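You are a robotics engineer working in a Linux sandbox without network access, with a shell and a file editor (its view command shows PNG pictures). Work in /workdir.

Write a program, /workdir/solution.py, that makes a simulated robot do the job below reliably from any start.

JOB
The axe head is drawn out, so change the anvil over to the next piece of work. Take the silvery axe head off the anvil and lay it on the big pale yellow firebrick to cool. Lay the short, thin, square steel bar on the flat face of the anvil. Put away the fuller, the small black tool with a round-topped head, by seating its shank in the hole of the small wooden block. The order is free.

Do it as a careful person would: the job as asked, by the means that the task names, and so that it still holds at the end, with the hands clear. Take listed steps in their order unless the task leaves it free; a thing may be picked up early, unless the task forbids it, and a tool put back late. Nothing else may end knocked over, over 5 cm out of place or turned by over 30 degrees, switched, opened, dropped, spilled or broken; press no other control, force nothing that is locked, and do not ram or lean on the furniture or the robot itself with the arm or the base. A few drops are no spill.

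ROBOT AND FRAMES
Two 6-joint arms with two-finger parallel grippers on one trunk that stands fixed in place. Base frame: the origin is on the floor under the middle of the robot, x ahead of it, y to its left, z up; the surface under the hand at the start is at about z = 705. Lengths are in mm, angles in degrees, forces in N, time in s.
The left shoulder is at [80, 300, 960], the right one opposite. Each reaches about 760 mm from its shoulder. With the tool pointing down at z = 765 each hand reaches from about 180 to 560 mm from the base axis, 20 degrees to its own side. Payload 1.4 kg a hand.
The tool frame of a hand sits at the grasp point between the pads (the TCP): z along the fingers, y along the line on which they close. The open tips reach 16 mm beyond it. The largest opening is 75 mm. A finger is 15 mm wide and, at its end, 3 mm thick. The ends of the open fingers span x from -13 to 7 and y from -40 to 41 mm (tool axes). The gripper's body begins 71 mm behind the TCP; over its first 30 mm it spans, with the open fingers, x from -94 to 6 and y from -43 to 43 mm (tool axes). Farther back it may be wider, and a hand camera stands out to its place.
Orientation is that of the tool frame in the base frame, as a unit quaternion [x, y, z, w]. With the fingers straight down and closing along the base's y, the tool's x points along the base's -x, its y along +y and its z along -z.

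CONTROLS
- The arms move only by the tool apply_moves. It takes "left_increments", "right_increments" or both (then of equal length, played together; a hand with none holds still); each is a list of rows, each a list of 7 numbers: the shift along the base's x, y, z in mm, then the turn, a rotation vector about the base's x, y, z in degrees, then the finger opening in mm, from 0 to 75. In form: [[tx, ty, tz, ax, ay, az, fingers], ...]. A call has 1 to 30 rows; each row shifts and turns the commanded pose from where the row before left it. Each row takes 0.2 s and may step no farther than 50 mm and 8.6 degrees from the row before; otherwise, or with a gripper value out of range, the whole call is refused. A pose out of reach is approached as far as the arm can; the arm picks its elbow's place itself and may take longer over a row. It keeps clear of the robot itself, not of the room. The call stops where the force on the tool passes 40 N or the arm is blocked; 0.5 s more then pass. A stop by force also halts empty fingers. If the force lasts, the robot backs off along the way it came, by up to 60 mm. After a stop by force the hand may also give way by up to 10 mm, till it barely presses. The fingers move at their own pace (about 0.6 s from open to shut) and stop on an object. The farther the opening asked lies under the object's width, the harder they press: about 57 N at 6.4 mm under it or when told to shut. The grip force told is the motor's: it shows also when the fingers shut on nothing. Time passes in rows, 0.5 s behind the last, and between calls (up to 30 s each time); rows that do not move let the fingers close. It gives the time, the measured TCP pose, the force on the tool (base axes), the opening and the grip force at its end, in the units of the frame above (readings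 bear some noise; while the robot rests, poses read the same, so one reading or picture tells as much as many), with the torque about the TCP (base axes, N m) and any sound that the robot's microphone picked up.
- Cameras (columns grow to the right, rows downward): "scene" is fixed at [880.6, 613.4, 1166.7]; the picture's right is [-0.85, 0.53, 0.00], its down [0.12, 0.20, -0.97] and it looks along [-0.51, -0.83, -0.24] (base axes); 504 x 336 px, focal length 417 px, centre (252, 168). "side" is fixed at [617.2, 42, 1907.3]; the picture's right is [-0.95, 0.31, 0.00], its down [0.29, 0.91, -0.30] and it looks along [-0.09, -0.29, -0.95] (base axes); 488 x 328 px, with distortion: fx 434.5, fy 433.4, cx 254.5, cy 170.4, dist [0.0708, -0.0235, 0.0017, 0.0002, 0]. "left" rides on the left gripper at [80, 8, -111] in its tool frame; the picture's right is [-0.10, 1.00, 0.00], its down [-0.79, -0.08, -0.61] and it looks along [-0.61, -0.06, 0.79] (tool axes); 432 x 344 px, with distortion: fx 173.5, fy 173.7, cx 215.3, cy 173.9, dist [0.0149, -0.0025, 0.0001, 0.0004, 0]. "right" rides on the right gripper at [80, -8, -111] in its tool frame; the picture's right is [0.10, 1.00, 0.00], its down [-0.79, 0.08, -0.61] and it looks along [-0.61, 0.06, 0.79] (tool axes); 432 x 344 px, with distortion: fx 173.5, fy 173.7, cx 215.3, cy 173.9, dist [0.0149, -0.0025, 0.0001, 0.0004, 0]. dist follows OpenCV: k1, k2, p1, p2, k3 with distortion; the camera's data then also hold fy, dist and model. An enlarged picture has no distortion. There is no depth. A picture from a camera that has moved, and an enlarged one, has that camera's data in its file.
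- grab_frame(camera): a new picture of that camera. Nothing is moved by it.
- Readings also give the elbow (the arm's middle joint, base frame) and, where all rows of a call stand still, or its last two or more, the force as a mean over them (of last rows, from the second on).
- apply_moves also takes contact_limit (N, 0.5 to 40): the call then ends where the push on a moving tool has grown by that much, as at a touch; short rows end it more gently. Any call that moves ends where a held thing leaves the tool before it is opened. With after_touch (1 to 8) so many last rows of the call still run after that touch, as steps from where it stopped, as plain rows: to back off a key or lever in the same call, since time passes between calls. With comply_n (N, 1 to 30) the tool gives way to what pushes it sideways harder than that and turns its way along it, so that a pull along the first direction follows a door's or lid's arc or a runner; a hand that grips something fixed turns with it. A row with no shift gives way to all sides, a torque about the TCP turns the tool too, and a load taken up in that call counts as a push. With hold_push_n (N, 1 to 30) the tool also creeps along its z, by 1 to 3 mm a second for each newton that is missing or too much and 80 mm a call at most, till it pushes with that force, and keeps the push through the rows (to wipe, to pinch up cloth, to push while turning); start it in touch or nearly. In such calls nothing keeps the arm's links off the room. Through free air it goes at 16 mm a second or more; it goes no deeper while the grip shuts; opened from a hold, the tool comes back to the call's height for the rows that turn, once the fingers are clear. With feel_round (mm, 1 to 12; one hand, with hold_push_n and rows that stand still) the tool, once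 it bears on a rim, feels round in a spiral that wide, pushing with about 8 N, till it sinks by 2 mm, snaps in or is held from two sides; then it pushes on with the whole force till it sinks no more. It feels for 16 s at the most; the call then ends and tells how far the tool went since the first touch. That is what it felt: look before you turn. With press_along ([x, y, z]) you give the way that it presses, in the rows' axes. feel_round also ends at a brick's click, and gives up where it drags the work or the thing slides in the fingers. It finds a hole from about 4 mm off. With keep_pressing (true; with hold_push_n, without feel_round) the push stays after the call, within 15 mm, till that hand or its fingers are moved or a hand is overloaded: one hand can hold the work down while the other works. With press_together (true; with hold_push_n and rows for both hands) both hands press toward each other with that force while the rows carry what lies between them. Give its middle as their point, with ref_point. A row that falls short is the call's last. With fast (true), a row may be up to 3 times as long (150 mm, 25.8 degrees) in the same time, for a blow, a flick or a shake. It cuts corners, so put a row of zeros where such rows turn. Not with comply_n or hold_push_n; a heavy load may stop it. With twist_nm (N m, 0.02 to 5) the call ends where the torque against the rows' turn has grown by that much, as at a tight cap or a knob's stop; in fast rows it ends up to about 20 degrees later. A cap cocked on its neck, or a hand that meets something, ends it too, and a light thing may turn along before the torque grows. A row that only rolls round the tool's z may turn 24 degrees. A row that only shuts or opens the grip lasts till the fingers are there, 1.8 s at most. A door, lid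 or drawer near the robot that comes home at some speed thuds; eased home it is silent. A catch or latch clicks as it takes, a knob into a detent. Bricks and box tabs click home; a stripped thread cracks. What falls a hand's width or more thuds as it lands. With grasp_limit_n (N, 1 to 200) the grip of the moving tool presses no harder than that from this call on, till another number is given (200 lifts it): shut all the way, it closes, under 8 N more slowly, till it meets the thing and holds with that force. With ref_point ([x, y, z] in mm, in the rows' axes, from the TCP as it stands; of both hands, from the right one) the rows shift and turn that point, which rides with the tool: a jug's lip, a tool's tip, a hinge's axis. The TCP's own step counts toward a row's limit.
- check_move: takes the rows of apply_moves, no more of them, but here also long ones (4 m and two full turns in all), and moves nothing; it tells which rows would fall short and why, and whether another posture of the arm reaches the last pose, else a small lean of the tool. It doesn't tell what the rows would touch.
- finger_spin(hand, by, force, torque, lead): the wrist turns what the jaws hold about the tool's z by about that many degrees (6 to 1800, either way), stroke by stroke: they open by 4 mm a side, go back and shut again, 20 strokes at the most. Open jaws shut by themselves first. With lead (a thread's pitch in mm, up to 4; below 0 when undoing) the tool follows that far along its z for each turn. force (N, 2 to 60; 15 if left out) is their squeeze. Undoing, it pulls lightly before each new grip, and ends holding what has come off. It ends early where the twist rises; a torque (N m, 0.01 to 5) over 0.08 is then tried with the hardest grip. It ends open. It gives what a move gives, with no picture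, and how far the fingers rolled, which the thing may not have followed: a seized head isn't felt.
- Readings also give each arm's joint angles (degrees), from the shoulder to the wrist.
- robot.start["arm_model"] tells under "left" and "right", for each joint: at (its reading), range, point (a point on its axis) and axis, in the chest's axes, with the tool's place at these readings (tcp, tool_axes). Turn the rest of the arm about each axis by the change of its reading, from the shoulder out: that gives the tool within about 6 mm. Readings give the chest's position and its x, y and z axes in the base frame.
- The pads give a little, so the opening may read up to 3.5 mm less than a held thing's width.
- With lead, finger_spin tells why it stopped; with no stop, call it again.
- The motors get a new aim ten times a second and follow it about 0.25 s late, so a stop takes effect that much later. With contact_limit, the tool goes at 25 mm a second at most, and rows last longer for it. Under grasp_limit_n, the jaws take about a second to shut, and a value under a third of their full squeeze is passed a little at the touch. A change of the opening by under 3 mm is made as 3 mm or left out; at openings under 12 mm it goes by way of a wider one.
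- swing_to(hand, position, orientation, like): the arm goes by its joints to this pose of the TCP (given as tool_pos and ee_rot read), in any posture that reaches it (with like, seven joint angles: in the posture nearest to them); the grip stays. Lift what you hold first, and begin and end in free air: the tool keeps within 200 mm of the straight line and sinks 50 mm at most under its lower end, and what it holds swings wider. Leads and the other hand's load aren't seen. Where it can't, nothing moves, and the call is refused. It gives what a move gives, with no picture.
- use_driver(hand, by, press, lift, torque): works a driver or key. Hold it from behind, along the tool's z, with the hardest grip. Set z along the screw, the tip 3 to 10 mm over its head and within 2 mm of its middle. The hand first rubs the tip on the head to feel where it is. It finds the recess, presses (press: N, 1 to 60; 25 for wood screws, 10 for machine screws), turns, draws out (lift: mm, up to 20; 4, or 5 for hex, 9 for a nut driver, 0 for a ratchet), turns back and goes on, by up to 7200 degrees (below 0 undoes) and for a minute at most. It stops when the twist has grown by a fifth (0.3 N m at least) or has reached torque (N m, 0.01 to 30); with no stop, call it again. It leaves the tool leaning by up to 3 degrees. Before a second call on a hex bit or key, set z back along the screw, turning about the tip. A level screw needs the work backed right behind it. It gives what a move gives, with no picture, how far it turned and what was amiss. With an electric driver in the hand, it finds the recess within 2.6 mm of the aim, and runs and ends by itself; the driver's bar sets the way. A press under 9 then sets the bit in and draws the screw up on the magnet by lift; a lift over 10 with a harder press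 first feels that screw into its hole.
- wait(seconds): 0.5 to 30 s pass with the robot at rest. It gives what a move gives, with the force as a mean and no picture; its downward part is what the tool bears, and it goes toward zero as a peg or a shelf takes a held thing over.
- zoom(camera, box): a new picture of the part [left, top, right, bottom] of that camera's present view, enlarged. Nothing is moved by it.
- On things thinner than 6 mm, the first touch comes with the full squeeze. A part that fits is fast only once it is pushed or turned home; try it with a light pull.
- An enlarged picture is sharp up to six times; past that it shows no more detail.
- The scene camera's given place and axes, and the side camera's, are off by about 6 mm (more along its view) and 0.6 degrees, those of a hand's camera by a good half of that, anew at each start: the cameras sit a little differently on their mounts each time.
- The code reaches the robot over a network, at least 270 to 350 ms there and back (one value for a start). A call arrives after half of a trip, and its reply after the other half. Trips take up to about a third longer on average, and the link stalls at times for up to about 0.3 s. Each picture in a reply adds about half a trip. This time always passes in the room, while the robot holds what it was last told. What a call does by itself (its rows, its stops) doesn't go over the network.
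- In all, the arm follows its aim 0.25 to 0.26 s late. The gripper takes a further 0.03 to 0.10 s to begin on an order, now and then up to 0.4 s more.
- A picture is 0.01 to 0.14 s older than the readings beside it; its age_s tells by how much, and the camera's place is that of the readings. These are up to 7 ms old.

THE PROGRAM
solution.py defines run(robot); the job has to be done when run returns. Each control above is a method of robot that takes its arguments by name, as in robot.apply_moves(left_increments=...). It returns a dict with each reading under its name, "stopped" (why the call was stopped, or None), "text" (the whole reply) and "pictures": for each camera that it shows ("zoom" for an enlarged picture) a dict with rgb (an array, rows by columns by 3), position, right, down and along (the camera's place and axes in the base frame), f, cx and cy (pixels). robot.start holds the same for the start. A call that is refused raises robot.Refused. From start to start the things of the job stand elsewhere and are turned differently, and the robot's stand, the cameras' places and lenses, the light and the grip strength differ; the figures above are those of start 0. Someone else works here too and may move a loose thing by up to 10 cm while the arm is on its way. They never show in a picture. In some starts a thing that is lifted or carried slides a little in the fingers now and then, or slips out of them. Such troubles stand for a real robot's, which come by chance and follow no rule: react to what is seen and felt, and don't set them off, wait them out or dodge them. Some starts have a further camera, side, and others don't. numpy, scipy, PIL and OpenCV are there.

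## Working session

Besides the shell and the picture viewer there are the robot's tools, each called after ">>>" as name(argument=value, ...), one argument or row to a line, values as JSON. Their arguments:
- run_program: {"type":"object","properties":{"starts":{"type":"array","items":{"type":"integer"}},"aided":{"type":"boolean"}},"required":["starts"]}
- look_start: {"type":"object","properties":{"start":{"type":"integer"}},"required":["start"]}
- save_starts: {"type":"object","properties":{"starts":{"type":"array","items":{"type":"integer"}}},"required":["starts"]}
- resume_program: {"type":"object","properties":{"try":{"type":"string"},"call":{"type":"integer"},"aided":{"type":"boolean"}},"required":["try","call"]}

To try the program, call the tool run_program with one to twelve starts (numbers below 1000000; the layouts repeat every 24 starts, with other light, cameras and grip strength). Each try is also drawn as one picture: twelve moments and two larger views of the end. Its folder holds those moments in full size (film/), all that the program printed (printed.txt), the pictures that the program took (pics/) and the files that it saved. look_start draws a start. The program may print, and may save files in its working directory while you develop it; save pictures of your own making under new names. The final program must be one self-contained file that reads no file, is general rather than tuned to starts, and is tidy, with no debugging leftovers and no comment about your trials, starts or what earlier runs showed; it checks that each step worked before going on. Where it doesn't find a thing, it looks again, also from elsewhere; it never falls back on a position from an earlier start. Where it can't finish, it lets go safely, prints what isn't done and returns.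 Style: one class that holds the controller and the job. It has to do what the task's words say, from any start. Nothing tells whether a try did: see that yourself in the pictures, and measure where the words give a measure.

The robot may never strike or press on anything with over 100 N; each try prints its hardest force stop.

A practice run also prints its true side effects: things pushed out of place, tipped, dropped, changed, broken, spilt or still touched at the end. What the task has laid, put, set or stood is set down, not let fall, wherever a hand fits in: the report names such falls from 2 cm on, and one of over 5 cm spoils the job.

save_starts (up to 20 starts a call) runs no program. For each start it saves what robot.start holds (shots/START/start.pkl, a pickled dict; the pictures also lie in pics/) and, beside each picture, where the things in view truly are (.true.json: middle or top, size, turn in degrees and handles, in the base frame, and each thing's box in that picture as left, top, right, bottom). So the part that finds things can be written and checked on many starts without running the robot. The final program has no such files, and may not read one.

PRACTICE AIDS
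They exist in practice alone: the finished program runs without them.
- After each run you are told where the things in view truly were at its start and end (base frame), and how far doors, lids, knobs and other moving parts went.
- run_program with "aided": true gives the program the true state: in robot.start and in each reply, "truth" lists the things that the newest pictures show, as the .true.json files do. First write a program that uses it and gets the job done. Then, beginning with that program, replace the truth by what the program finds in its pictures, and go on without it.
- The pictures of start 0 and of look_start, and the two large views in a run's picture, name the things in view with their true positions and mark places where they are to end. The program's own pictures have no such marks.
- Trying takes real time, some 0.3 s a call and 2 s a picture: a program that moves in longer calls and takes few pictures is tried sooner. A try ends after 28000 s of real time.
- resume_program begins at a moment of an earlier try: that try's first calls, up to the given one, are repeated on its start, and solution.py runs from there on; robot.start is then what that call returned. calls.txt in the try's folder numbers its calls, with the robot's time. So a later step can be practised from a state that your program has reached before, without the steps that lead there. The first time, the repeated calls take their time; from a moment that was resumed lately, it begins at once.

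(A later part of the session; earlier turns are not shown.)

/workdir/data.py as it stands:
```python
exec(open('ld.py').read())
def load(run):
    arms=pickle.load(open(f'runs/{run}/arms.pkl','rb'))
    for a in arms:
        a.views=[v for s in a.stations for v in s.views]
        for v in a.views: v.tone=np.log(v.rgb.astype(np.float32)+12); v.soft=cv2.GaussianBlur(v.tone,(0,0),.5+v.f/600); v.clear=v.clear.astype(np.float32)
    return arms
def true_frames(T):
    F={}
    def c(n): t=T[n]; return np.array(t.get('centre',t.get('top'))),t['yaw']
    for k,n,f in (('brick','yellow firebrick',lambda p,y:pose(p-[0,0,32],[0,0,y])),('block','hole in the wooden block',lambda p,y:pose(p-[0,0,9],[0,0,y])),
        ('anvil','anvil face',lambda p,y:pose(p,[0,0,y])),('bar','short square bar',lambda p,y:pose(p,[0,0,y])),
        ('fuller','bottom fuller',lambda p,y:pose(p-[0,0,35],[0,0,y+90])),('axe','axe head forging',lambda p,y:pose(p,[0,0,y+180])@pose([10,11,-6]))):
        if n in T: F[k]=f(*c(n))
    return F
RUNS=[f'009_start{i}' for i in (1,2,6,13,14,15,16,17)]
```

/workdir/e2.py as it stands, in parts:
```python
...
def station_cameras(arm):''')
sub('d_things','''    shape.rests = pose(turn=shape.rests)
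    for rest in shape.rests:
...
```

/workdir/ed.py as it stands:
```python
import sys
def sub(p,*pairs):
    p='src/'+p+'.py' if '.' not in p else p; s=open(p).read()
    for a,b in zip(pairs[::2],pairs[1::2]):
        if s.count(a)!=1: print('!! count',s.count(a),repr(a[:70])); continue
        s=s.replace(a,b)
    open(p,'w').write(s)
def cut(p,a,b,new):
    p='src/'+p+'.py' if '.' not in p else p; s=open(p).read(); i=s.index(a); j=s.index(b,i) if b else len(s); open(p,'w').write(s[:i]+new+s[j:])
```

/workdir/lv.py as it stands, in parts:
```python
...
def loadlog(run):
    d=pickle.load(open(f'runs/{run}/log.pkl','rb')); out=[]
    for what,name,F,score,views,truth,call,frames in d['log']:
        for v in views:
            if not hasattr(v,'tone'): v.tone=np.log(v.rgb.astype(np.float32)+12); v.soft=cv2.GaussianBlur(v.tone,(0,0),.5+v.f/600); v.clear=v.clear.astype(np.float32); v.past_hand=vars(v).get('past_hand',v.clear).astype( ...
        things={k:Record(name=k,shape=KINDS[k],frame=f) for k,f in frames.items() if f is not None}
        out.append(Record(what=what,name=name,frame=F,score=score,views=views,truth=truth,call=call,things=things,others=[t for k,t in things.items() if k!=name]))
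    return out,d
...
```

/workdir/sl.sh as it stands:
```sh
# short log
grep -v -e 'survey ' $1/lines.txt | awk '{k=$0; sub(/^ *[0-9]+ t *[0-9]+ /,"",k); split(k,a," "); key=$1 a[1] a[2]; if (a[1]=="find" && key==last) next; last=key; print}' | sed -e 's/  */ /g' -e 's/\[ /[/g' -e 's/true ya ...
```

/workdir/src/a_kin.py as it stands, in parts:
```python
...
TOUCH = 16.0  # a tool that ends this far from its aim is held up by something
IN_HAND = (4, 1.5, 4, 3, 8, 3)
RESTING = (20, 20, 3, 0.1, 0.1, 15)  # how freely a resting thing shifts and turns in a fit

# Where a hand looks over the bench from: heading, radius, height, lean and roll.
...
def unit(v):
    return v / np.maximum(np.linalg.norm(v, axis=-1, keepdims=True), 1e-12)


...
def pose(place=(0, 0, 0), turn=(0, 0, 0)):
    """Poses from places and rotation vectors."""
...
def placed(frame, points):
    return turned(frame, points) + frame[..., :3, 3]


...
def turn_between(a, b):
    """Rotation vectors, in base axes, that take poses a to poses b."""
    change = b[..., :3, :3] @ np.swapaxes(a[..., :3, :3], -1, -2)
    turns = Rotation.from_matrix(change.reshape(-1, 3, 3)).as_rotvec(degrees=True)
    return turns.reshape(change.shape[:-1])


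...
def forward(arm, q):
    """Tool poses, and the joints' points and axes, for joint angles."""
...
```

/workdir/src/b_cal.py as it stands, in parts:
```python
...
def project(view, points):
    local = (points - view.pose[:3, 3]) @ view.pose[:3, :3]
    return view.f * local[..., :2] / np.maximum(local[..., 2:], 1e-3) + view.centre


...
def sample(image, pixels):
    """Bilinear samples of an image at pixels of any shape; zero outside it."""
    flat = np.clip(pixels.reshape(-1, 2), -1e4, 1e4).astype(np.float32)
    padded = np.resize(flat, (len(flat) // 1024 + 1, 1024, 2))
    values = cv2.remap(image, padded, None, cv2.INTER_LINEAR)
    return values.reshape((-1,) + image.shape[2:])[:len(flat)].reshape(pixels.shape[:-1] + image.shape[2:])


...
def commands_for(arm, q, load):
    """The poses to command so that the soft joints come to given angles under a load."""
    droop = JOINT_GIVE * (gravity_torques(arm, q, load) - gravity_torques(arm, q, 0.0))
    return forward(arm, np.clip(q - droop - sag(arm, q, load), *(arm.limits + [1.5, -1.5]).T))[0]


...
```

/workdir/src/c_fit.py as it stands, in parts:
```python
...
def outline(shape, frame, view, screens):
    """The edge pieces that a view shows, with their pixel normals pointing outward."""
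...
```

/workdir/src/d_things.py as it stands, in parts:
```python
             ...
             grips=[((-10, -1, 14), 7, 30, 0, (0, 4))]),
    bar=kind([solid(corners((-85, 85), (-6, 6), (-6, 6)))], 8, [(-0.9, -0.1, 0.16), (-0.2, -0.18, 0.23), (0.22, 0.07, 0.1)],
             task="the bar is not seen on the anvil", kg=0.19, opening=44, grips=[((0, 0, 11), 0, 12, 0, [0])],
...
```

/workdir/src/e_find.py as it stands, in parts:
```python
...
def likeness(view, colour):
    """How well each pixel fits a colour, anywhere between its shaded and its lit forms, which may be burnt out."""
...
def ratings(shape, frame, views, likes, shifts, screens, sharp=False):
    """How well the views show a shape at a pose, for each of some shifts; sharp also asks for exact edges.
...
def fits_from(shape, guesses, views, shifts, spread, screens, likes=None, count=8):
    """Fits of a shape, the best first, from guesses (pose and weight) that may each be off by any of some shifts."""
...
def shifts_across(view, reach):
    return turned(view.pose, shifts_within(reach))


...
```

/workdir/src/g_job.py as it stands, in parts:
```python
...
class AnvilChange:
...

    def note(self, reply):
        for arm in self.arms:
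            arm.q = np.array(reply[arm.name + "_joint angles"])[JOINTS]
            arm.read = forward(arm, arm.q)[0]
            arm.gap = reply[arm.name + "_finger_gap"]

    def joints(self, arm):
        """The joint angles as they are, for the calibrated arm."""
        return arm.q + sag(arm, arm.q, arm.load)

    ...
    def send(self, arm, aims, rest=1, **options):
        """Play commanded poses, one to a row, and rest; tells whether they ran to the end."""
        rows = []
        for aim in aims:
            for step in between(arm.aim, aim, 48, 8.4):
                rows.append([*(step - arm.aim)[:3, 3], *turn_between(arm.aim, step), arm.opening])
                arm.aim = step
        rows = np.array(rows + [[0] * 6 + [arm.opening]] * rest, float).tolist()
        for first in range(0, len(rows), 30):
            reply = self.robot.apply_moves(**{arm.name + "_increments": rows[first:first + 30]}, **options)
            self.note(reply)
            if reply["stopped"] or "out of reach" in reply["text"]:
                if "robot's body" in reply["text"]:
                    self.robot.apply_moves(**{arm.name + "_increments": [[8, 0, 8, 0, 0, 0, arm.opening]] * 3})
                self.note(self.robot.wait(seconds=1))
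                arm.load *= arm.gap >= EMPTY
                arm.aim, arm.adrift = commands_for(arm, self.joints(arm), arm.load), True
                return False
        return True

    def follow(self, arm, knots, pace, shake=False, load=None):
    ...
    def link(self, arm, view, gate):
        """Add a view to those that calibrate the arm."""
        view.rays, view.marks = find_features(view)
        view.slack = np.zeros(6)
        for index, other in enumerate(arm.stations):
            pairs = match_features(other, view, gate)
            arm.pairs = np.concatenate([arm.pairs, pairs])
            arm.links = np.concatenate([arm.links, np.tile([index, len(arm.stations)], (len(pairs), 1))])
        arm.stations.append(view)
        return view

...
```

```bash
cd /workdir && sh sl.sh runs/017_start14 130 | grep -v -e 'miss False' -e ' goal ' -e lag -e arrive | tail -90
```

```text
 98 t 350 rec bar [398.2 89.7 714. ] y -150 t 2 s 0.80 err [3.2 0.7 3. ] T 31 t 0
100 t 358 grasp bar [400.5 93.1 709.9] y -150 t 3 s 0.00 gaps [24.1, 75.0]
104 t 366 held bar [399.6 93. 743.9] y -149 t 1 s 0.00 err [4.6 3. 2.9] T 31 t 0 ch [0.2 -0.2 2.2] [-0.2 1.9 -0.3]
107 t 380 held bar [715.9 -366.2 1026.7] y -180 t 10 s 0.00 err [2.9 -3.2 2.7] T 1 t 11 ch [1.3 0.2 0.8] [0.1 1.3 0.1]
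112 t 403 laid bar [716.5 -370.1 932.1] y -180 t 7 s 0.00 gaps [11.3, 75.0]
119 t 418 find bar [718. -371.3 926.8] y 0 t 0 s 0.76 err [2. -2.3 0.8] T 1 t 0
123 t 428 find fuller [575.6 50.3 739.3] y -0 t 0 s 0.95 err [2.6 1.3 -0.7] T -90 t 0
123 t 428 plan right fuller [598.4 50.2 721.9] y 180 t 140 s 7.59 ch [0. 0. -0.] [0. 0. 0.]
127 t 448 rec fuller [576.4 49. 740.9] y -0 t 0 s 0.99 err [3.4 0. 0.9] T -90 t 0
131 t 462 rec fuller [576.9 49.2 741. ] y -0 t 0 s 0.73 err [3.9 0.2 1. ] T -90 t 0
131 t 462 grasp fuller [575.8 48.1 739.5] y -0 t 0 s 0.00 gaps [75.0, 75.0]
135 t 470 held fuller [577.2 49.1 768.9] y -0 t 1 s 0.00 err [5.2 0.1 1.9] T -90 t 1 ch [1.1 0.1 2.2] [-0. -0.4 -0.2]
139 t 491 rec block [492.4 -426.5 728.7] y -135 t 0 s 0.72
140 t 491 held fuller [494.3 -424.9 844.5] y -46 t 9 s 0.00 err [-1.7 -0.9 -2.5] T -135 t 5 ch [5.4 -0.8 8. ] [0. 9.5 0.2]
143 t 501 held fuller [490.1 -424.3 804.5] y -45 t 13 s 0.00 err [-0.9 -1.3 3.5] T -134 t 14 ch [-0.3 0.7 -5.5] [0.1 -13.2 0.1]
143 t 501 rec block [493.5 -425.4 729.4] y -135 t 0 s 0.75
 end [3.7 -3.9 18.6]
147 t 517 held fuller [490.2 -425.4 792.4] y -46 t 0 s 0.00 err [-0.8 -2.4 2.4] T -135 t 1 ch [-0.6 -0.4 1. ] [0.5 -0.4 0.5]
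147 t 517 rec block [493.1 -425.9 729.7] y -135 t 0 s 0.71
 end [-2.7 -0.4 5.4]
 depth [8.1 -0.3 -0.4]
151 t 533 held fuller [499.8 -426.7 794.5] y -44 t 2 s 0.00 err [-1.2 -1.7 4.5] T -134 t 2 ch [0.3 0.1 -1.9] [-0.5 -0.2 -0.6]
151 t 533 rec block [493.2 -426.2 730.4] y -135 t 0 s 0.68
 end [7.8 1. 6.8]
155 t 548 held fuller [488.1 -424.2 793.2] y -45 t 1 s 0.00 err [-0.9 -1.2 3.2] T -135 t 1 ch [0.5 0.5 0.2] [-0.1 -0.6 -0.2]
155 t 548 rec block [493.4 -425.1 729.8] y -135 t 0 s 0.74
 end [-5. -0.7 6. ]
 depth [2.5 1.5 -0.5]
159 t 564 held fuller [494. -424. 790.8] y -45 t 0 s 0.00 err [-1. -1. 3.8] T -135 t 1 ch [-0.6 -0.5 0.3] [0.1 0.4 0.1]
159 t 564 rec block [493.4 -425.5 730.4] y -135 t 0 s 0.67
 end [0.3 1.5 3. ]
163 t 580 held fuller [490.3 -423.4 792.2] y -46 t 1 s 0.00 err [-0.7 -1.4 2.2] T -135 t 1 ch [-0. -0.1 1.1] [0.8 1. 0.7]
163 t 580 rec block [493.2 -425.2 729.8] y -135 t 0 s 0.77
 end [-3.9 1. 4.9]
 depth [6.6 0.5 -0.7]
167 t 596 held fuller [496.9 -425.5 791.1] y -45 t 2 s 0.00 err [-0.1 -2.5 3.1] T -134 t 2 ch [0. -0.2 -0.4] [-0.3 -0.9 -0.5]
167 t 596 rec block [493.1 -426. 730.4] y -135 t 0 s 0.66
 end [4.7 1. 3.4]
173 t 622 held fuller [489.4 -425.6 795.3] y -45 t 0 s 0.00 err [-0.6 -2.6 3.3] T -134 t 1 ch [0.1 0.4 -0.5] [0.1 0.2 0. ]
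173 t 622 rec block [493. -426.1 730. ] y -135 t 0 s 0.73
 end [-3.6 -0.5 7.9]
179 t 646 held fuller [487. -426. 792.1] y -45 t 1 s 0.00 err [-1. -2. 3.1] T -134 t 1 ch [0.3 0.4 -0.4] [-0.3 -0.4 -0.2]
179 t 646 rec block [493.3 -426.2 729.4] y -135 t 0 s 0.65
 end [-5.9 -1.8 5.3]
185 t 671 held fuller [485.9 -425. 791.2] y -45 t 2 s 0.00 err [-2.1 -0. 4.2] T -135 t 1 ch [0.7 -0.7 -1.3] [-0.4 1.9 -0.1]
185 t 671 rec block [493.2 -425.9 729.6] y -135 t 0 s 0.64
 end [-8.3 -0.6 4.3]
 depth [6.4 -3.2 0.5]
190 t 692 held fuller [497.8 -431.1 793.8] y -45 t 3 s 0.00 err [-2.2 -1.1 4.8] T -135 t 3 ch [-0.4 0.4 -0.1] [0.1 -1.7 -0.2]
190 t 692 rec block [493.1 -426.4 730.4] y -135 t 0 s 0.68
 end [7.5 -4.3 6.1]
196 t 717 held fuller [485.8 -421. 793.5] y -45 t 1 s 0.00 err [-3.2 0. 4.5] T -135 t 1 ch [1.2 -0.6 -0.3] [-0.5 1.1 -0.4]
196 t 717 rec block [493.1 -425.8 729.9] y -135 t 0 s 0.70
 end [-8.9 3.1 6.2]
202 t 742 held fuller [487. -420.3 791.8] y -46 t 0 s 0.00 err [-3. 0.7 4.8] T -135 t 0 ch [-0.6 0.8 -0.6] [0.5 -0.3 0.3]
202 t 742 rec block [493.2 -425.4 729.8] y -135 t 0 s 0.67
 end [-7.5 2.8 4.6]
 depth [8.4 2.9 1.6]
206 t 758 held fuller [501. -425.5 793.8] y -45 t 3 s 0.00 err [-2. -0.5 4.8] T -135 t 2 ch [-0.1 -0.9 0.7] [-0.3 -0.8 0.2]
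206 t 758 rec block [493.2 -425.8 730.6] y -135 t 0 s 0.64
 end [9.1 2. 5.8]
212 t 783 held fuller [486.5 -427.2 794.3] y -45 t 0 s 0.00 err [-2.5 -1.2 4.3] T -135 t 1 ch [0.5 0.2 -0.2] [0. 0. -0.3]
212 t 783 rec block [492.8 -426.4 729.5] y -135 t 0 s 0.68
 end [-5.8 -2.7 7.4]
 depth [9.7 -5.9 0.3]
216 t 800 held fuller [499. -434. 782.8] y -46 t 17 s 0.00 err [-3. -1. -2.2] T -136 t 2 ch [1.7 0.2 8.4] [0.7 18.9 0.1]
 side step [60. -45. 0.]
220 t 820 rec block [494.2 -425.7 729.1] y -135 t 0 s 0.81
221 t 820 held fuller [492.8 -428.3 832. ] y -46 t 0 s 0.00 err [-1.2 -0.3 -2. ] T -135 t 16 ch [1.6 -0.1 0.9] [0.2 -1.1 0.1]
224 t 828 held fuller [493.4 -428.1 802.4] y -45 t 16 s 0.00 err [1.4 -5.1 2.4] T -134 t 16 ch [-1.9 0.3 -2.4] [-0.3 -16.1 -0.4]
224 t 828 rec block [493.2 -426.5 729.3] y -135 t 0 s 0.73
 end [9. -6.4 17. ]
229 t 850 held fuller [487.8 -424.3 795.4] y -46 t 3 s 0.00 err [0.8 -3.3 3.4] T -135 t 1 ch [0.8 -0. -3.1] [0.7 -3.5 0.3]
229 t 850 rec block [493.3 -425.8 729.5] y -135 t 0 s 0.70
 end [-4. -1.4 8.5]
233 t 867 held fuller [488. -423.3 792.5] y -46 t 5 s 0.00 err [-1. -1.3 2.5] T -135 t 4 ch [0.9 -0.5 -0.4] [-0. 5.3 1. ]
233 t 867 rec block [493.4 -425.6 729.6] y -135 t 0 s 0.67
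 end [-8.5 2.6 5.7]
239 t 893 held fuller [488.7 -423.6 795.7] y -45 t 3 s 0.00 err [-2.3 -0.6 3.7] T -133 t 2 ch [0.9 0.4 -2. ] [-0.4 -2.9 -0.5]
239 t 893 rec block [493.2 -425.7 729.5] y -135 t 0 s 0.75
 end [-3.1 -0.1 8.9]
 depth [-2.9 -0.1 -14.5]
 seated [-0.4 -0.6 -31.8]
245 t 924 laid fuller [493. -425.5 754.6] y -44 t 0 s 0.00 gaps [39.7, 75.0]
252 t 942 find fuller [496.1 -425.5 745.9] y -44 t 0 s 0.64 err [1.1 -1.5 -3.1] T -133 t 0
256 t 963 find brick [531.1 -176.9 736. ] y 45 t 0 s 1.12 err [1.1 0.1 -1. ] T -135 t 0
260 t 971 find axe [519.1 -195.8 780.3] y 45 t 6 s 0.57 err [-0.9 -0.8 -0.7] T -135 t 4
264 t 987 find bar [718.3 -371.2 926.3] y 0 t 0 s 0.79 err [2.3 -2.2 0.3] T 1 t 0
268 t 998 find fuller [496.2 -425.4 745.8] y -44 t 0 s 0.63 err [1.2 -1.4 -3.2] T -133 t 0
errors [array([4. , 1.9, 1.7, 1.1, -0.8, 3.8]), array([0., 0., 0., 0., 0., 0.])]
```

```bash
cd /workdir && for d in runs/01[0-7]_start*; do [ -f $d/lines.txt ] && echo "$d $(awk '/^   end/{e=$0} /^   depth/{sub(/ +end/,"",e); sub(/ +depth/,"",$0); gsub(/ +/," ",e); gsub(/ +/," ",$0); printf "%s->%s ", e, $0}' $d/lines.txt | cut -c1-330)"; done; ls runs | tail -40 | tr '\n' ' '
```

```text
runs/011_start13 -> [ 5.5 -12.4 43.9] -> [ 6. -12.8 45.6] -> [ 5.4 -11.8 46. ] -> [ 4.8 -13.4 45.5] 
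runs/011_start2 
runs/012_start13  [-0.4 0.7 50.2] elevation 32.0-> [ 5.9 -6.1 45. ]  [-2.1 -1.9 51.8] elevation 31.0-> [ 5.5 -6.1 43.8]  [-2.9 0.3 52. ] elevation 31.0-> [ 0.3 -1.3 30.8] 
runs/012_start14 
runs/012_start2  [-0.7 0.8 51.3] elevation 45.0-> [-2.5 8.7 46.3]  [ 0.4 -3.8 53.6] elevation 45.0-> [ 0.2 2.6 31.2] 
runs/013_start1  [-0.1 1.2 7.1]-> [ 9.9 -0.9 0.5]  [ 2. -0.8 8.7]-> [10.6 -1.2 0.6]  [1.5 2.1 8.2]-> [10.7 1. 1. ]  [1.1 0.3 7.7]-> [12.7 -2.4 0.8]  [2.6 3.8 9.2]-> [10.8 3.2 0.7]  [ 2.8 -2.5 7.1]-> [11.7 -3.2 1.4]  [ 2.4 -0.3 7.2]-> [11.8 -0.4 1.3]  [1. 0.5 7.5]-> [10.7 -0.5 0.6]  [3.4 2.1 9.1]-> [11.7 1.9 0.9]  [ 2.5 -1.3 8.1]-> [12.4 -1.5 0.
runs/013_start14  [-3.9 -0.3 5.7]-> [ -1.4 0.7 -12.8] 
runs/013_start2  [ 0.4 -1.8 5.7]-> [ -1.2 -0.3 -12.9] 
runs/015_start1  [-2.9 -0.7 6.4]-> [ -1.1 -0.3 -13.7] 
runs/015_start3  [-2.1 -0.8 6.8]-> [ -0.4 -0. -12.1] 
runs/015_start4  [-4.7 -0.4 2.8]-> [ -4.1 -0.4 -18.2] 
runs/015_start6  [-17.3 9.1 5.6]-> [ -1.7 -0.5 -13.5] 
runs/016_start3  [-4. 0.2 5.3]-> [ -1.2 -0.3 -13.6] 
runs/016_start5  [-4.9 -0.7 5.8]-> [ -0.5 0.4 -11.9] 
runs/016_start7  [ 2.4 -2.5 9.1]-> [ 4.4 -2.2 -10.4] 
runs/016_start8  [-6.2 -1.3 7.4]-> [-3.2 -0.3 6.2] 
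runs/017_start14  [-2.7 -0.4 5.4]-> [ 8.1 -0.3 -0.4]  [-5. -0.7 6. ]-> [ 2.5 1.5 -0.5]  [-3.9 1. 4.9]-> [ 6.6 0.5 -0.7]  [-8.3 -0.6 4.3]-> [ 6.4 -3.2 0.5]  [-7.5 2.8 4.6]-> [8.4 2.9 1.6]  [-5.8 -2.7 7.4]-> [ 9.7 -5.9 0.3]  [-3.1 -0.1 8.9]-> [ -2.9 -0.1 -14.5] 
runs/017_start19  [-4. 0.5 6.4]-> [ -1.4 0.5 -14.1] 
runs/017_start8  [-4.8 1. 5.6]-> [ -0. -0.7 -13.1] 
006_start6 006_start7 006_start8 006_start9 007_start0 008_start1 008_start2 009_start1 009_start13 009_start14 009_start15 009_start16 009_start17 009_start2 009_start6 010_start1 010_start14 011_start13 011_start2 012_start13 012_start14 012_start2 013_start1 013_start14 013_start2 014_start1 015_start1 015_start3 015_start4 015_start6 016_start3 016_start5 016_start7 016_start8 017_start14 017_start18 017_start19 017_start8 018_start18 019_start18 
```

```bash
cd /workdir && grep -l feel_round runs/*/calls.txt *.py 2>/dev/null; grep -h feel_round runs/*/calls.txt | cut -c1-250 | head; sh sl.sh runs/017_start19 130 | grep -v -e 'miss False' -e ' goal ' -e lag  | head -70
```

```text
 18 t 72 find axe [716.6 -407.3 920.7] y 11 t 0 s 0.83 err [4.6 -1.3 -5.3] T -169 t 0
 18 t 72 plan right axe [730.2 -404.1 935.4] y -162 t 115 s 6.60 ch [0. -0. 0.] [0. 0. 0.]
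 21 t 90 rec axe [711.5 -406.4 922.8] y 12 t 0 s 0.74 err [-0.5 -0.4 -3.2] T -169 t 0
 arrive [0.5 -0.1 -1.2]
 25 t 103 rec axe [710.9 -402.3 916.7] y 11 t 0 s 0.17 err [-1.1 3.7 -9.3] T -169 t 0
 25 t 103 grasp axe [712.1 -406.5 921.6] y 12 t 0 s 0.00 gaps [75.1, 75.1]
 29 t 112 held axe [706.4 -403.6 933.8] y 13 t 2 s 0.00 err [0.4 0.4 0.8] T -169 t 3 ch [-3.4 0.8 -0.4] [-0.3 -1.1 -0.7]
 38 t 132 rec brick [494.5 -209.6 732.8] y 45 t 0 s 0.77 err [-0.5 2.4 -4.2] T -135 t 0
 39 t 132 held axe [481. -224.2 861.7] y 44 t 2 s 0.00 err [0. 2.8 -0.3] T -138 t 1 ch [0. 0. 0.] [0. 0. 0.]
 46 t 166 laid axe [493.8 -215.2 780.8] y 46 t 6 s 0.00 gaps [32.0, 75.1]
 54 t 188 find brick [493.3 -211.9 732.6] y 45 t 0 s 1.27 err [-1.7 0.1 -4.4] T -135 t 0
 58 t 195 find axe [491. -218.7 776.3] y 43 t 6 s 0.49 err [-3. -1.7 -4.7] T -137 t 4
 62 t 209 find bar [578.1 -525.2 710.4] y 135 t 0 s 0.45 err [-1.9 -2.2 -0.6] T -45 t 0
 62 t 209 plan right bar [578.1 -525.2 722. ] y 135 t 145 s 8.80 ch [-0. -0. -0.] [0. 0. 0.]
 66 t 227 rec bar [577.3 -525.1 709.3] y 135 t 0 s 0.46 err [-2.7 -2.1 -1.7] T -45 t 0
 arrive [3.4 -1.1 0.1]
 70 t 241 rec bar [577.3 -525.1 709.2] y 134 t 0 s 0.34 err [-2.7 -2.1 -1.8] T -45 t 0
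 77 t 259 find bar [567.6 -515. 704.9] y 135 t 0 s 0.54 err [-12.4 8. -6.1] T -45 t 0
 77 t 259 plan right bar [567.6 -515. 722. ] y 135 t 145 s 11.38 ch [-0. -0. -0.] [0. 0. 0.]
 80 t 272 rec bar [564.4 -512.8 698.6] y 135 t 0 s 0.45 err [-15.6 10.2 -12.4] T -45 t 0
 arrive [6.7 -3.4 10. ]
 84 t 286 rec bar [565.3 -513.5 702.6] y 135 t 0 s 0.18 err [-14.7 9.5 -8.4] T -45 t 0
 91 t 304 find bar [572.3 -517.2 699.2] y 135 t 0 s 0.69 err [-7.7 5.8 -11.8] T -45 t 0
 91 t 304 plan right bar [533.6 -478.2 720.2] y 135 t 140 s 15.03 ch [55. 0. -0.] [0. 0. 0.]
 94 t 319 rec bar [570.6 -520.1 710.8] y 136 t 0 s 0.35 err [-9.4 2.9 -0.2] T -45 t 0
 arrive [3.7 -1.8 -1. ]
 97 t 332 rec bar [574.3 -515. 708.9] y 136 t 0 s 0.02 err [-5.7 8. -2.1] T -45 t 0
 99 t 339 grasp bar [577.4 -519.5 709.6] y 135 t 1 s 0.00 gaps [23.9, 75.1]
103 t 347 held bar [570.9 -515.3 736.1] y 135 t 0 s 0.00 err [-9.1 5.7 -0.9] T -45 t 1 ch [0. 0. 0.] [0. 0. 0.]
 side step [15. -15. 0.]
107 t 364 held bar [675.9 -405.4 1017.1] y 150 t 6 s 0.00 err [-8.1 5.6 -3.9] T -30 t 5 ch [0. 0. 0.] [0. 0. 0.]
113 t 393 laid bar [683.9 -406.9 927.3] y 160 t 6 s 0.00 gaps [11.2, 75.1]
120 t 408 find bar [696.7 -411.3 919.9] y 161 t 0 s 0.89 err [2.7 -2.3 -6.1] T -19 t 0
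124 t 417 find fuller [537.9 15.9 734.5] y -180 t 0 s 0.90 err [0.9 1.9 -5.5] T -90 t 0
124 t 417 plan right fuller [537.8 36.2 730. ] y -90 t 145 s 6.69 ch [0. 0. -0.] [0. 0. 0.]
128 t 440 rec fuller [537.3 15.2 739.7] y 179 t 0 s 0.68 err [0.3 1.2 -0.3] T -90 t 0
 arrive [1.2 0.6 5.2]
131 t 451 rec fuller [538.3 15.4 739.1] y 179 t 0 s 0.67 err [1.3 1.4 -0.9] T -90 t 0
131 t 451 grasp fuller [538.7 15.9 745. ] y 180 t 0 s 0.00 gaps [75.1, 75.1]
135 t 459 held fuller [534.7 12.4 766. ] y 180 t 2 s 0.00 err [1.7 0.4 -0. ] T -90 t 1 ch [-0.4 -0.3 0.3] [-0.7 -0.4 0.5]
139 t 481 rec block [458.3 -459.3 723.8] y -135 t 0 s 0.76
140 t 481 held fuller [459.6 -460.5 845.3] y 135 t 1 s 0.00 err [-0.4 0.5 -1.7] T -134 t 1 ch [-0.1 -0. 0.5] [0. 0. 0.3]
145 t 499 held fuller [453.6 -456.3 793. ] y 135 t 1 s 0.00 err [0.6 0.7 -2. ] T -134 t 0 ch [0.1 0.2 1.3] [-0. 0.6 -0.3]
145 t 499 rec block [458.9 -459.4 724.3] y -135 t 0 s 0.64
 end [-6.3 0.6 11.2]
147 t 505 held fuller [456.4 -457.4 787.7] y 135 t 1 s 0.00 err [0.4 0.6 -2.3] T -134 t 1 ch [-0.7 0.1 1.1] [0.1 -0.1 -0.5]
147 t 505 rec block [458.9 -459.6 724.3] y -135 t 0 s 0.62
 end [-2.8 1.1 6. ]
153 t 530 held fuller [455.6 -457. 788.4] y 135 t 0 s 0.00 err [1.6 2. -2.6] T -135 t 1 ch [-0. 0.3 0.3] [0.1 0. -0. ]
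153 t 530 rec block [459.1 -459. 724.6] y -135 t 0 s 0.63
 end [-4. 0.5 6.4]
 depth [-1.4 0.5 -14.1]
 seated [0.6 -0.1 -35.7]
157 t 552 laid fuller [459.4 -459.3 745.7] y 135 t 0 s 0.00 gaps [43.7, 75.1]
164 t 569 find fuller [457. -461.2 745.7] y 135 t 0 s 0.56 err [-2. -0.2 -3.3] T -135 t 0
168 t 590 find brick [492.8 -212.1 733.3] y 45 t 0 s 1.27 err [-2.2 -0.1 -3.7] T -135 t 0
172 t 598 find axe [490.2 -218.5 778.2] y 43 t 6 s 0.51 err [-3.8 -1.5 -2.8] T -137 t 4
176 t 615 find bar [696.2 -411. 920.2] y 161 t 0 s 0.95 err [2.2 -2. -5.8] T -19 t 0
180 t 625 find fuller [456.9 -461. 746. ] y 135 t 0 s 0.58 err [-2.1 -0. -3. ] T -135 t 0
errors [array([-0.8, 0.7, -0.2, 1.3, 1. , -0.3]), array([0., 0., 0., 0., 0., 0.])]
```

```bash
cd /workdir && cat lv.py | head -40; python lv.py 017_start19 62:find 66:recognise 70:recognise 77:find 91:find
```

```text
exec(open('ld.py').read())
def loadlog(run):
    d=pickle.load(open(f'runs/{run}/log.pkl','rb')); out=[]
    for what,name,F,score,views,truth,call,frames in d['log']:
        for v in views:
            if not hasattr(v,'tone'): v.tone=np.log(v.rgb.astype(np.float32)+12); v.soft=cv2.GaussianBlur(v.tone,(0,0),.5+v.f/600); v.clear=v.clear.astype(np.float32); v.past_hand=vars(v).get('past_hand',v.clear).astype(np.float32)
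        things={k:Record(name=k,shape=KINDS[k],frame=f) for k,f in frames.items() if f is not None}
        out.append(Record(what=what,name=name,frame=F,score=score,views=views,truth=truth,call=call,things=things,others=[t for k,t in things.items() if k!=name]))
    return out,d
def pic(e,i=-1,box=None,F=None):
    v=Record(**vars(e.views[i]))
    if e.what=='held': v.clear=v.past_hand
    im=draw(v,[(KINDS[e.name],e.frame if F is None else F)],box); im=cv2.resize(im,(432,344) if box is None else (344,344),interpolation=cv2.INTER_AREA)
    cv2.putText(im,f'{e.call} {e.what} {e.name} {e.score:.2f}',(4,16),0,.5,(0,255,255),1); return im
if __name__=='__main__':
    ims=[]
    for a in sys.argv[1:]:
        if '_' in a: log,_=loadlog(a); continue
        c,*n=a.split(':'); e=[e for e in log if e.call==int(c) and e.views and (not n or n[0] in (e.name,e.what))][0]
        ims+=[pic(e,i) for i in range(len(e.views))][-2:]
    montage(ims,4,'pics/a.png')
```

View /workdir/pics/a.png

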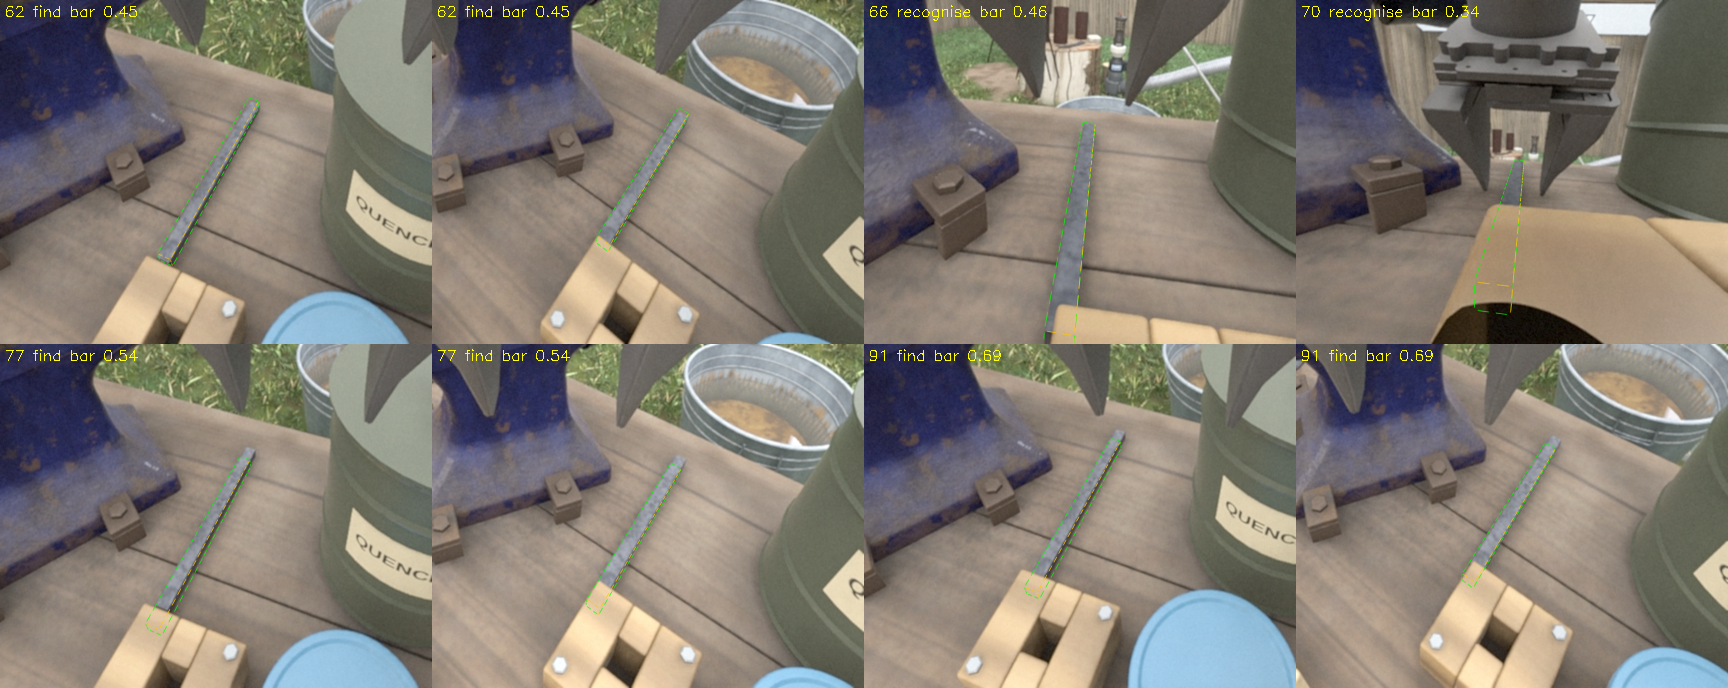

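```bash
cd /workdir && cat > k2.py <<'EOF'
exec(open('lv.py').read().split("if __name__")[0])
import glob,os
np.set_printoptions(precision=2,suppress=True)
to=np.array([(0, 1, 0), (1, -1, -1), (0, 0, 1)])
for d in sorted(glob.glob('runs/01[3-7]_start*')):
    if not os.path.exists(d+'/log.pkl'): continue
    try: log,_=loadlog(d[5:])
    except Exception as ex: print(d,ex); continue
    out=[]
    for e in log:
        if e.name=='bar' and e.what=='find' and e.score>.44 and e.views and len(out)<3:
            v=e.views[0]; P=project(v,placed(e.frame,np.array([(x,0,5 if e.frame[2,2]>0 else -5) for x in range(-60,61,5)])))
            out.append(f"{np.median((sample(v.soft,P)-v.bench)@to,0)} z{e.frame[2,3]:.0f} s{e.score:.2f}")
    print(d,*out)
EOF
python k2.py
```

```text
runs/013_start1 [ 0.15 -0.18  0.23] z710 s0.51 [ 0.15 -0.18  0.23] z709 s0.48 [ 0.26 -0.18  0.25] z705 s0.45
runs/013_start14 [ 0.12 -0.18  0.23] z712 s0.56 [ 0.12 -0.18  0.23] z710 s0.50 [ 0.1  -0.19  0.25] z708 s0.64
runs/013_start2 [ 0.01 -0.18  0.24] z706 s0.59 [ 0.01 -0.18  0.24] z705 s0.57 [ 0.07 -0.18  0.25] z708 s0.61
runs/015_start1 [ 0.13 -0.18  0.23] z710 s0.49 [ 0.14 -0.18  0.23] z709 s0.45 [-0.03 -0.18  0.22] z926 s0.66
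runs/015_start3 [-0.07 -0.18  0.24] z706 s0.56 [-0.07 -0.18  0.24] z707 s0.52 [-0.05 -0.18  0.23] z706 s0.52
runs/015_start4 [ 0.02 -0.18  0.23] z710 s0.57 [ 0.   -0.18  0.23] z707 s0.57 [-0.03 -0.17  0.2 ] z924 s0.70
runs/015_start6 [-0.04 -0.18  0.23] z709 s0.59 [-0.03 -0.18  0.23] z709 s0.57 [-0.14 -0.18  0.22] z924 s0.69
runs/016_start3 [-0.04 -0.18  0.24] z707 s0.57 [-0.05 -0.18  0.24] z708 s0.53 [ 0.02 -0.16  0.19] z921 s0.66
runs/016_start5 [ 0.03 -0.18  0.23] z710 s0.51 [ 0.04 -0.18  0.23] z709 s0.49 [-0.01 -0.18  0.24] z701 s0.54
runs/016_start7 [ 0.   -0.18  0.24] z710 s0.55 [ 0.01 -0.18  0.24] z708 s0.52 [-0.07 -0.18  0.24] z701 s0.58
runs/016_start8 [-0.03 -0.18  0.24] z707 s0.48 [-0.04 -0.18  0.23] z709 s0.45 [-0.03 -0.18  0.23] z709 s0.48
runs/017_start14 [ 0.09 -0.18  0.23] z711 s0.67 [ 0.09 -0.18  0.23] z710 s0.64 [ 0.1  -0.19  0.26] z708 s0.65
runs/017_start19 [-0.13 -0.18  0.24] z710 s0.45 [-0.07 -0.19  0.24] z705 s0.54 [-0.07 -0.19  0.24] z709 s0.48
runs/017_start8 [-0.05 -0.18  0.24] z704 s0.66 [-0.18 -0.18  0.22] z919 s0.79 [-0.24 -0.18  0.22] z919 s0.81
```

```bash
cd /workdir && cat b1.py; cat > k3.py <<'EOF'
exec(open('lv.py').read().split("if __name__")[0])
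import glob,os
np.set_printoptions(precision=2,suppress=True,linewidth=200)
sh=KINDS['bar']; cols=[sh.colour,np.array([(-0.9,-0.1,0.16),(-0.05,-0.185,0.24),(0.22,0.07,0.1)]),np.array([(-0.9,-0.1,0.16),(-0.3,-0.18,0.23),(0.1,-0.18,0.23),(0.2,0.06,0.08)])]
for d in sorted(glob.glob('runs/01[5-7]_start*')):
    if not os.path.exists(d+'/log.pkl'): continue
    log,_=loadlog(d[5:]); out=[]; seen=set()
    for e in log:
        if e.name=='bar' and e.what in('find','recognise','survey') and e.views and (e.call,e.what) not in seen and len(out)<7:
            seen.add((e.call,e.what))
            out.append(e.what[0]+('^' if e.frame[2,3]>800 else '')+str(np.array([ratings(sh,e.frame,e.views,[likeness(v,c) for v in e.views],np.zeros((1,3)),e.others,True)[0] for c in cols])))
    print(d[5:],*out)
EOF
python k3.py
```

```text
# replay logged finds:  python b1.py [glob] [-v]
exec(open('lv.py').read().split("if __name__")[0]); exec(open('src/g_job.py').read())
NAMES=dict(tin='quench oil tin',tub='lid',brick='yellow firebrick',block='hole in the wooden block',anvil='anvil face',bar='short square bar',fuller='bottom fuller',axe='axe head forging')
class J(AnvilChange):
    def report(s,*a): pass
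ST=pickle.load(open('shots/3/start.pkl','rb'))
def runs(pat): return [r.split('/')[1] for p in pat.split(',') for r in sorted(glob.glob(f'runs/{p}/log.pkl'))]
def job_at(e):
    j=J(Record(start=ST))
    for k,t in e.things.items(): j.things[k].frame=t.frame
    return j
def tilt(F): return np.degrees(np.arccos(np.clip(F[2,2],-1,1)))
if __name__=='__main__':
    S={}; ims=[]; only=[a for a in sys.argv[2:] if a in NAMES]
    for r in runs(sys.argv[1]):
        log,_=loadlog(r); seen=set(); touched=set()
        for e in log:
            if e.what=='grasp': touched.add(e.name)
            if e.what not in('find','survey') or (e.call,e.name) in seen or e.name in('block','anvil') or only and e.name not in only: continue
            seen.add((e.call,e.name)); j=job_at(e); t=j.things[e.name]; t.touched=e.name in touched; T=e.truth.get(NAMES[e.name])
            if T is None: continue
            c=np.array(T['centre']); near=None
            if e.what=='find':
                v=e.views[-1]; d=unit(v.pose[:3,2]); p=project(v,c)
                if not all(sample(v.clear,project(v,c))>.5 for v in e.views[-1:]): continue
                near=c+[8,-8,0]
            f=j.sightings(t,e.views,near); ok=[x for x in f if np.linalg.norm((x.middle-c)[:2])<(12 if near is not None else 28) and abs(x.middle[2]-c[2])<13 and (e.name!='fuller' or abs(tilt(x.frame)-T['tilt'])<12)]
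            good=max([x.score for x in ok],default=0); bad=max([x.score for x in f if all(x is not o for o in ok)],default=0)
            S.setdefault((e.what,e.name),[]).append((good,bad))
            if good<.45 and e.name!='tin' or bad>good-.08:
                print(r,e.call,e.what,e.name,f'good {good:.2f} bad {bad:.2f}',f[0].middle-c if f else '',f'tilt {tilt(f[0].frame):.0f}/{T["tilt"]}' if f else '')
                if near is not None and f: e.score=f[0].score; ims.append(pic(e,-1,1.8,f[0].frame))
    for k,v in S.items(): v=np.array(v); print(k,len(v),'good',np.percentile(v[:,0],[0,10,50]),'bad',np.percentile(v[:,1],[50,90,100]))
    if ims: montage(ims[:15],5,'pics/a.png')
015_start1 s[0.36 0.37 0.35] f[0.49 0.61 0.63] r[0.5  0.5  0.51] f^[0.72 0.73 0.69]
015_start3 s[0.44 0.45 0.43] f[0.7  0.72 0.69] r[0.53 0.53 0.56] f[0.55 0.57 0.51] r[0.44 0.45 0.45] f[0.5  0.53 0.5 ] f[0.85 0.88 0.88]
015_start4 s[0.28 0.28 0.27] f[0.65 0.7  0.71] r[0.51 0.52 0.5 ] f^[0.78 0.79 0.75]
015_start6 s[0.4  0.41 0.38] f[0.71 0.75 0.75] r[0.49 0.48 0.5 ] f^[0.82 0.84 0.8 ]
016_start3 s[0.44 0.44 0.42] f[0.71 0.75 0.72] r[0.45 0.45 0.46] r[0.43 0.43 0.41] f^[0.72 0.77 0.73] f^[0.67 0.75 0.72]
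016_start5 s[0.35 0.36 0.33] f[0.56 0.65 0.66] r[0.45 0.45 0.43] r[0.39 0.39 0.41] f[0.67 0.76 0.77] r[0.31 0.31 0.32] r[0. 0. 0.]
016_start7 s[0.35 0.35 0.33] f[0.48 0.54 0.56] r[0.41 0.41 0.42] r[0.28 0.28 0.28] f[0.7  0.72 0.73] r[0.68 0.68 0.65] r[0. 0. 0.]
016_start8 s[0.43 0.44 0.37] f[0.44 0.47 0.46] f[0.47 0.48 0.45] f[0.23 0.24 0.22] f[0.15 0.15 0.13] f[0.25 0.25 0.23] f[0.4  0.45 0.44]
017_start14 s[0.37 0.37 0.34] f[0.61 0.74 0.76] r[0.52 0.52 0.53] r[0.55 0.55 0.57] f[0.58 0.67 0.63] r[0.61 0.61 0.62] r[0.8  0.81 0.79]
017_start19 s[0.33 0.33 0.31] f[0.48 0.49 0.46] r[0.46 0.47 0.48] r[0.34 0.34 0.35] f[0.57 0.58 0.58] r[0.45 0.45 0.47] r[0.18 0.18 0.18]
017_start8 s[0.41 0.42 0.4 ] f[0.63 0.67 0.65] r[0.45 0.45 0.47] r[0.4  0.4  0.41] f^[0.78 0.78 0.73] f^[0.78 0.78 0.73]
```

```bash
cd /workdir && python - <<'EOF'
from ed import *
sub('d_things',"[(-0.9, -0.1, 0.16), (-0.2, -0.18, 0.23), (0.22, 0.07, 0.1)]","[(-0.9, -0.1, 0.16), (-0.05, -0.185, 0.24), (0.22, 0.07, 0.1)]")
EOF
cat > k4.py <<'EOF'
exec(open('lv.py').read().split("if __name__")[0])
import glob,os
np.set_printoptions(precision=2,suppress=True,linewidth=200)
sh=KINDS['bar']
for d in sorted(glob.glob('runs/01[5-7]_start*')):
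    if not os.path.exists(d+'/log.pkl'): continue
    log,_=loadlog(d[5:]); n=0
    for e in log:
        if e.name=='bar' and e.what=='recognise' and n<2:
            n+=1; v=e.views[0]; r=[]
            for sft in [(0,0,0),(0,35,0),(0,-35,0),(0,70,0),(0,-70,0),(45,0,0),(-45,0,0),(80,0,0),(-80,0,0)]:
                r.append(fits_from(sh,[(e.frame@pose(sft),1)],[v],shifts_across(v,12),np.array([12,12,12,.3,.3,12])/3,e.others)[0].score)
            ed=outline(sh,e.frame,v,e.others)
            print(d[5:],e.call,np.array(r),'rim',round(ed.lengths@ed.rim),'elev',round(unit(v.pose[:3,3]-e.frame[:3,3])[2],2))
EOF
python k4.py
```

```text
015_start1 57 [0.55 0.1  0.09 0.07 0.14 0.53 0.5  0.54 0.38] rim 295 elev 0.74
015_start3 54 [0.51 0.12 0.13 0.09 0.13 0.48 0.38 0.49 0.32] rim 290 elev 0.72
015_start3 71 [0.56 0.13 0.14 0.1  0.12 0.44 0.41 0.41 0.38] rim 242 elev 0.68
015_start4 63 [0.6  0.18 0.16 0.09 0.17 0.52 0.56 0.5  0.37] rim 300 elev 0.75
015_start6 57 [0.51 0.13 0.11 0.09 0.16 0.48 0.37 0.49 0.36] rim 306 elev 0.7
016_start3 66 [0.45 0.15 0.12 0.1  0.16 0.42 0.31 0.44 0.35] rim 279 elev 0.65
016_start3 70 [0.41 0.14 0.22 0.17 0.2  0.25 0.42 0.18 0.35] rim 88 elev 0.38
016_start5 96 [0.47 0.12 0.11 0.1  0.18 0.56 0.52 0.48 0.35] rim 302 elev 0.75
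016_start5 100 [0.41 0.11 0.17 0.15 0.24 0.32 0.43 0.34 0.33] rim 140 elev 0.53
016_start7 78 [0.49 0.15 0.15 0.09 0.16 0.46 0.5  0.45 0.34] rim 294 elev 0.73
016_start7 82 [0.44 0.03 0.13 0.16 0.19 0.33 0.39 0.27 0.39] rim 163 elev 0.47
016_start8 162 [0.56 0.15 0.15 0.12 0.16 0.51 0.53 0.47 0.4 ] rim 289 elev 0.67
016_start8 169 [0.41 0.16 0.14 0.1  0.16 0.44 0.44 0.41 0.33] rim 277 elev 0.68
017_start14 66 [0.54 0.07 0.08 0.09 0.13 0.52 0.41 0.54 0.33] rim 309 elev 0.7
017_start14 70 [0.55 0.1  0.15 0.15 0.19 0.44 0.41 0.41 0.29] rim 197 elev 0.48
017_start19 66 [0.44 0.13 0.11 0.12 0.15 0.38 0.37 0.45 0.26] rim 281 elev 0.66
017_start19 70 [0.37 0.04 0.19 0.17 0.22 0.28 0.33 0.21 0.36] rim 117 elev 0.4
017_start8 59 [0.45 0.07 0.11 0.12 0.16 0.49 0.32 0.44 0.29] rim 287 elev 0.68
017_start8 62 [0.44 0.06 0.24 0.15 0.26 0.29 0.43 0.16 0.35] rim 95 elev 0.4
```

```bash
cd /workdir && cp -r src src_bak_0940 && python - <<'EOF'
from ed import *
sub('a_kin','''IN_HAND = (4, 1.5, 4, 3, 8, 3)
RESTING = (20, 20, 3, 0.1, 0.1, 15)  # how freely a resting thing shifts and turns in a fit
''','''MOST_STATIONS = 45  # so many views calibrate an arm
PATIENCE, TIME_LIMIT = 1200.0, 3600.0  # seconds for one go at a thing, and for the job

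# How freely a thing shifts and turns in a fit.
IN_HAND = (4, 1.5, 4, 3, 8, 3)
RESTING = (20, 20, 3, 0.1, 0.1, 15)
LEANING = (20, 20, 6, 5, 5, 15)
''')
sub('g_job','''    def note(self, reply):
        for arm''','''    def note(self, reply):
        self.time = reply["time_s"]
        for arm''',
'''                if "robot's body" in reply["text"]:
                    self.robot.apply_moves(**{arm.name + "_increments": [[8, 0, 8, 0, 0, 0, arm.opening]] * 3})
                self.note(self.robot.wait(seconds=1))
                arm.load *= arm.gap >= EMPTY
                arm.aim, arm.adrift = commands_for(arm, self.joints(arm), arm.load), True
                return False
        return True
''','''                self.recover(arm, "robot's body" in reply["text"])
                return False
        return True

    def recover(self, arm, at_body):
        """After a call that ended early, get off the robot's body and the joints' ends, and command from there."""
        inside = forward(arm, np.clip(arm.q, *(arm.limits + [3, -3]).T))[0]
        row = np.concatenate([(inside - arm.read)[:3, 3] + at_body * 24 * (X + Z), turn_between(arm.read, inside)])
        size = max(np.linalg.norm(row[:3]) / 48, np.linalg.norm(row[3:]) / 8.4)
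        if size > 0.05:
            self.robot.apply_moves(**{arm.name + "_increments": [[*(row / max(size, 1)).tolist(), arm.opening]]})
        self.note(self.robot.wait(seconds=1))
        arm.load *= arm.gap >= EMPTY
        arm.aim, arm.adrift = commands_for(arm, self.joints(arm), arm.load), True
''',
'''        """Add a view to those that calibrate the arm."""
''','''        """Add a view to those that calibrate the arm, unless they are plenty."""
        if len(arm.stations) >= MOST_STATIONS:
            return view
''')
EOF
grep -n "stations" src/*.py | head -20; sed -n 1,40p p1.py
```

```text
src/b_cal.py:157:    """True camera poses at the arm's picture stations, and how the errors and the slack move them."""
src/b_cal.py:158:    q, slack, mount, load = (np.array([getattr(view, k) for view in arm.stations]) for k in ("q", "slack", "mount", "load"))
src/b_cal.py:171:    size = 6 * len(arm.stations)
src/b_cal.py:187:        state = np.concatenate([arm.error - ERROR_GUESS] + [s.slack for s in arm.stations])
src/b_cal.py:190:        for station, slack in zip(arm.stations, state[18:].reshape(-1, 6)):
src/b_cal.py:193:    for view, camera in zip(arm.stations, station_cameras(arm)[0]):
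src/g_job.py:11:            arm.error, arm.stations, arm.survey = ERROR_GUESS.copy(), [], []
src/g_job.py:202:        if len(arm.stations) >= MOST_STATIONS:
src/g_job.py:206:        for index, other in enumerate(arm.stations):
src/g_job.py:209:            arm.links = np.concatenate([arm.links, np.tile([index, len(arm.stations)], (len(pairs), 1))])
src/g_job.py:210:        arm.stations.append(view)
# offline planner check
exec(open('data.py').read()); exec(open('src/g_job.py').read())
class J(AnvilChange):
    def report(s,*a): pass
def lean(T): return f'{T[:3,3].round()} lean {np.degrees(np.arccos(-T[2,2])):.0f} head {np.degrees(np.arctan2(T[1,2],T[0,2])):.0f}'
def job_for(run):
    R,L=load(run); F=true_frames(R.views[-1].truth); F['fuller']=true_frames(R.views[0].truth)['fuller']; V=[v for v in R.views if v.tag=='survey']
    b=bench_tone(V)
    for v in V: v.bench=b
    st=pickle.load(open(f'shots/{run[9:]}/start.pkl','rb')); j=J(Record(start=st))
    for k,t in j.things.items(): t.frame=F[k]
    j.unknown=carve(V,j.others()); j.arms[0].survey=V
    return j
def show(j,t):
    t0=time.time(); s=j.plan(t)
    if s is None: print(t.name,'NO PLAN'); return None,None
    s.grasp=s.approach; a=s.arm; a.held=inverse(s.grasp); a.thing=t; F=t.frame; t.frame=None; a.q=backward(a,F@s.grasp); G,final=j.destination(s,False); a.thing=None
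    print(f'{t.name} {a.name} cost {s.cost:.1f} w{s.width} pick {lean(F@s.grasp)} q{backward(a,F@s.grasp).round()} -> {"GOAL" if final else "stop"} {lean(G@s.grasp)} q{backward(a,G@s.grasp).round()} tilt {np.degrees(np.arccos(G[2,2].clip(-1,1))):.0f} {time.time()-t0:.1f}s')
    t.frame=G; return s,final
if __name__=='__main__':
  for run in [RUNS[0],RUNS[1],RUNS[4]]:
    j=job_for(run); print(run,j.brick.frame[:3,3])
    for t in (j.axe,j.bar,j.fuller):
        for _ in range(3):
            if show(j,t)[1] in (None,True): break
```

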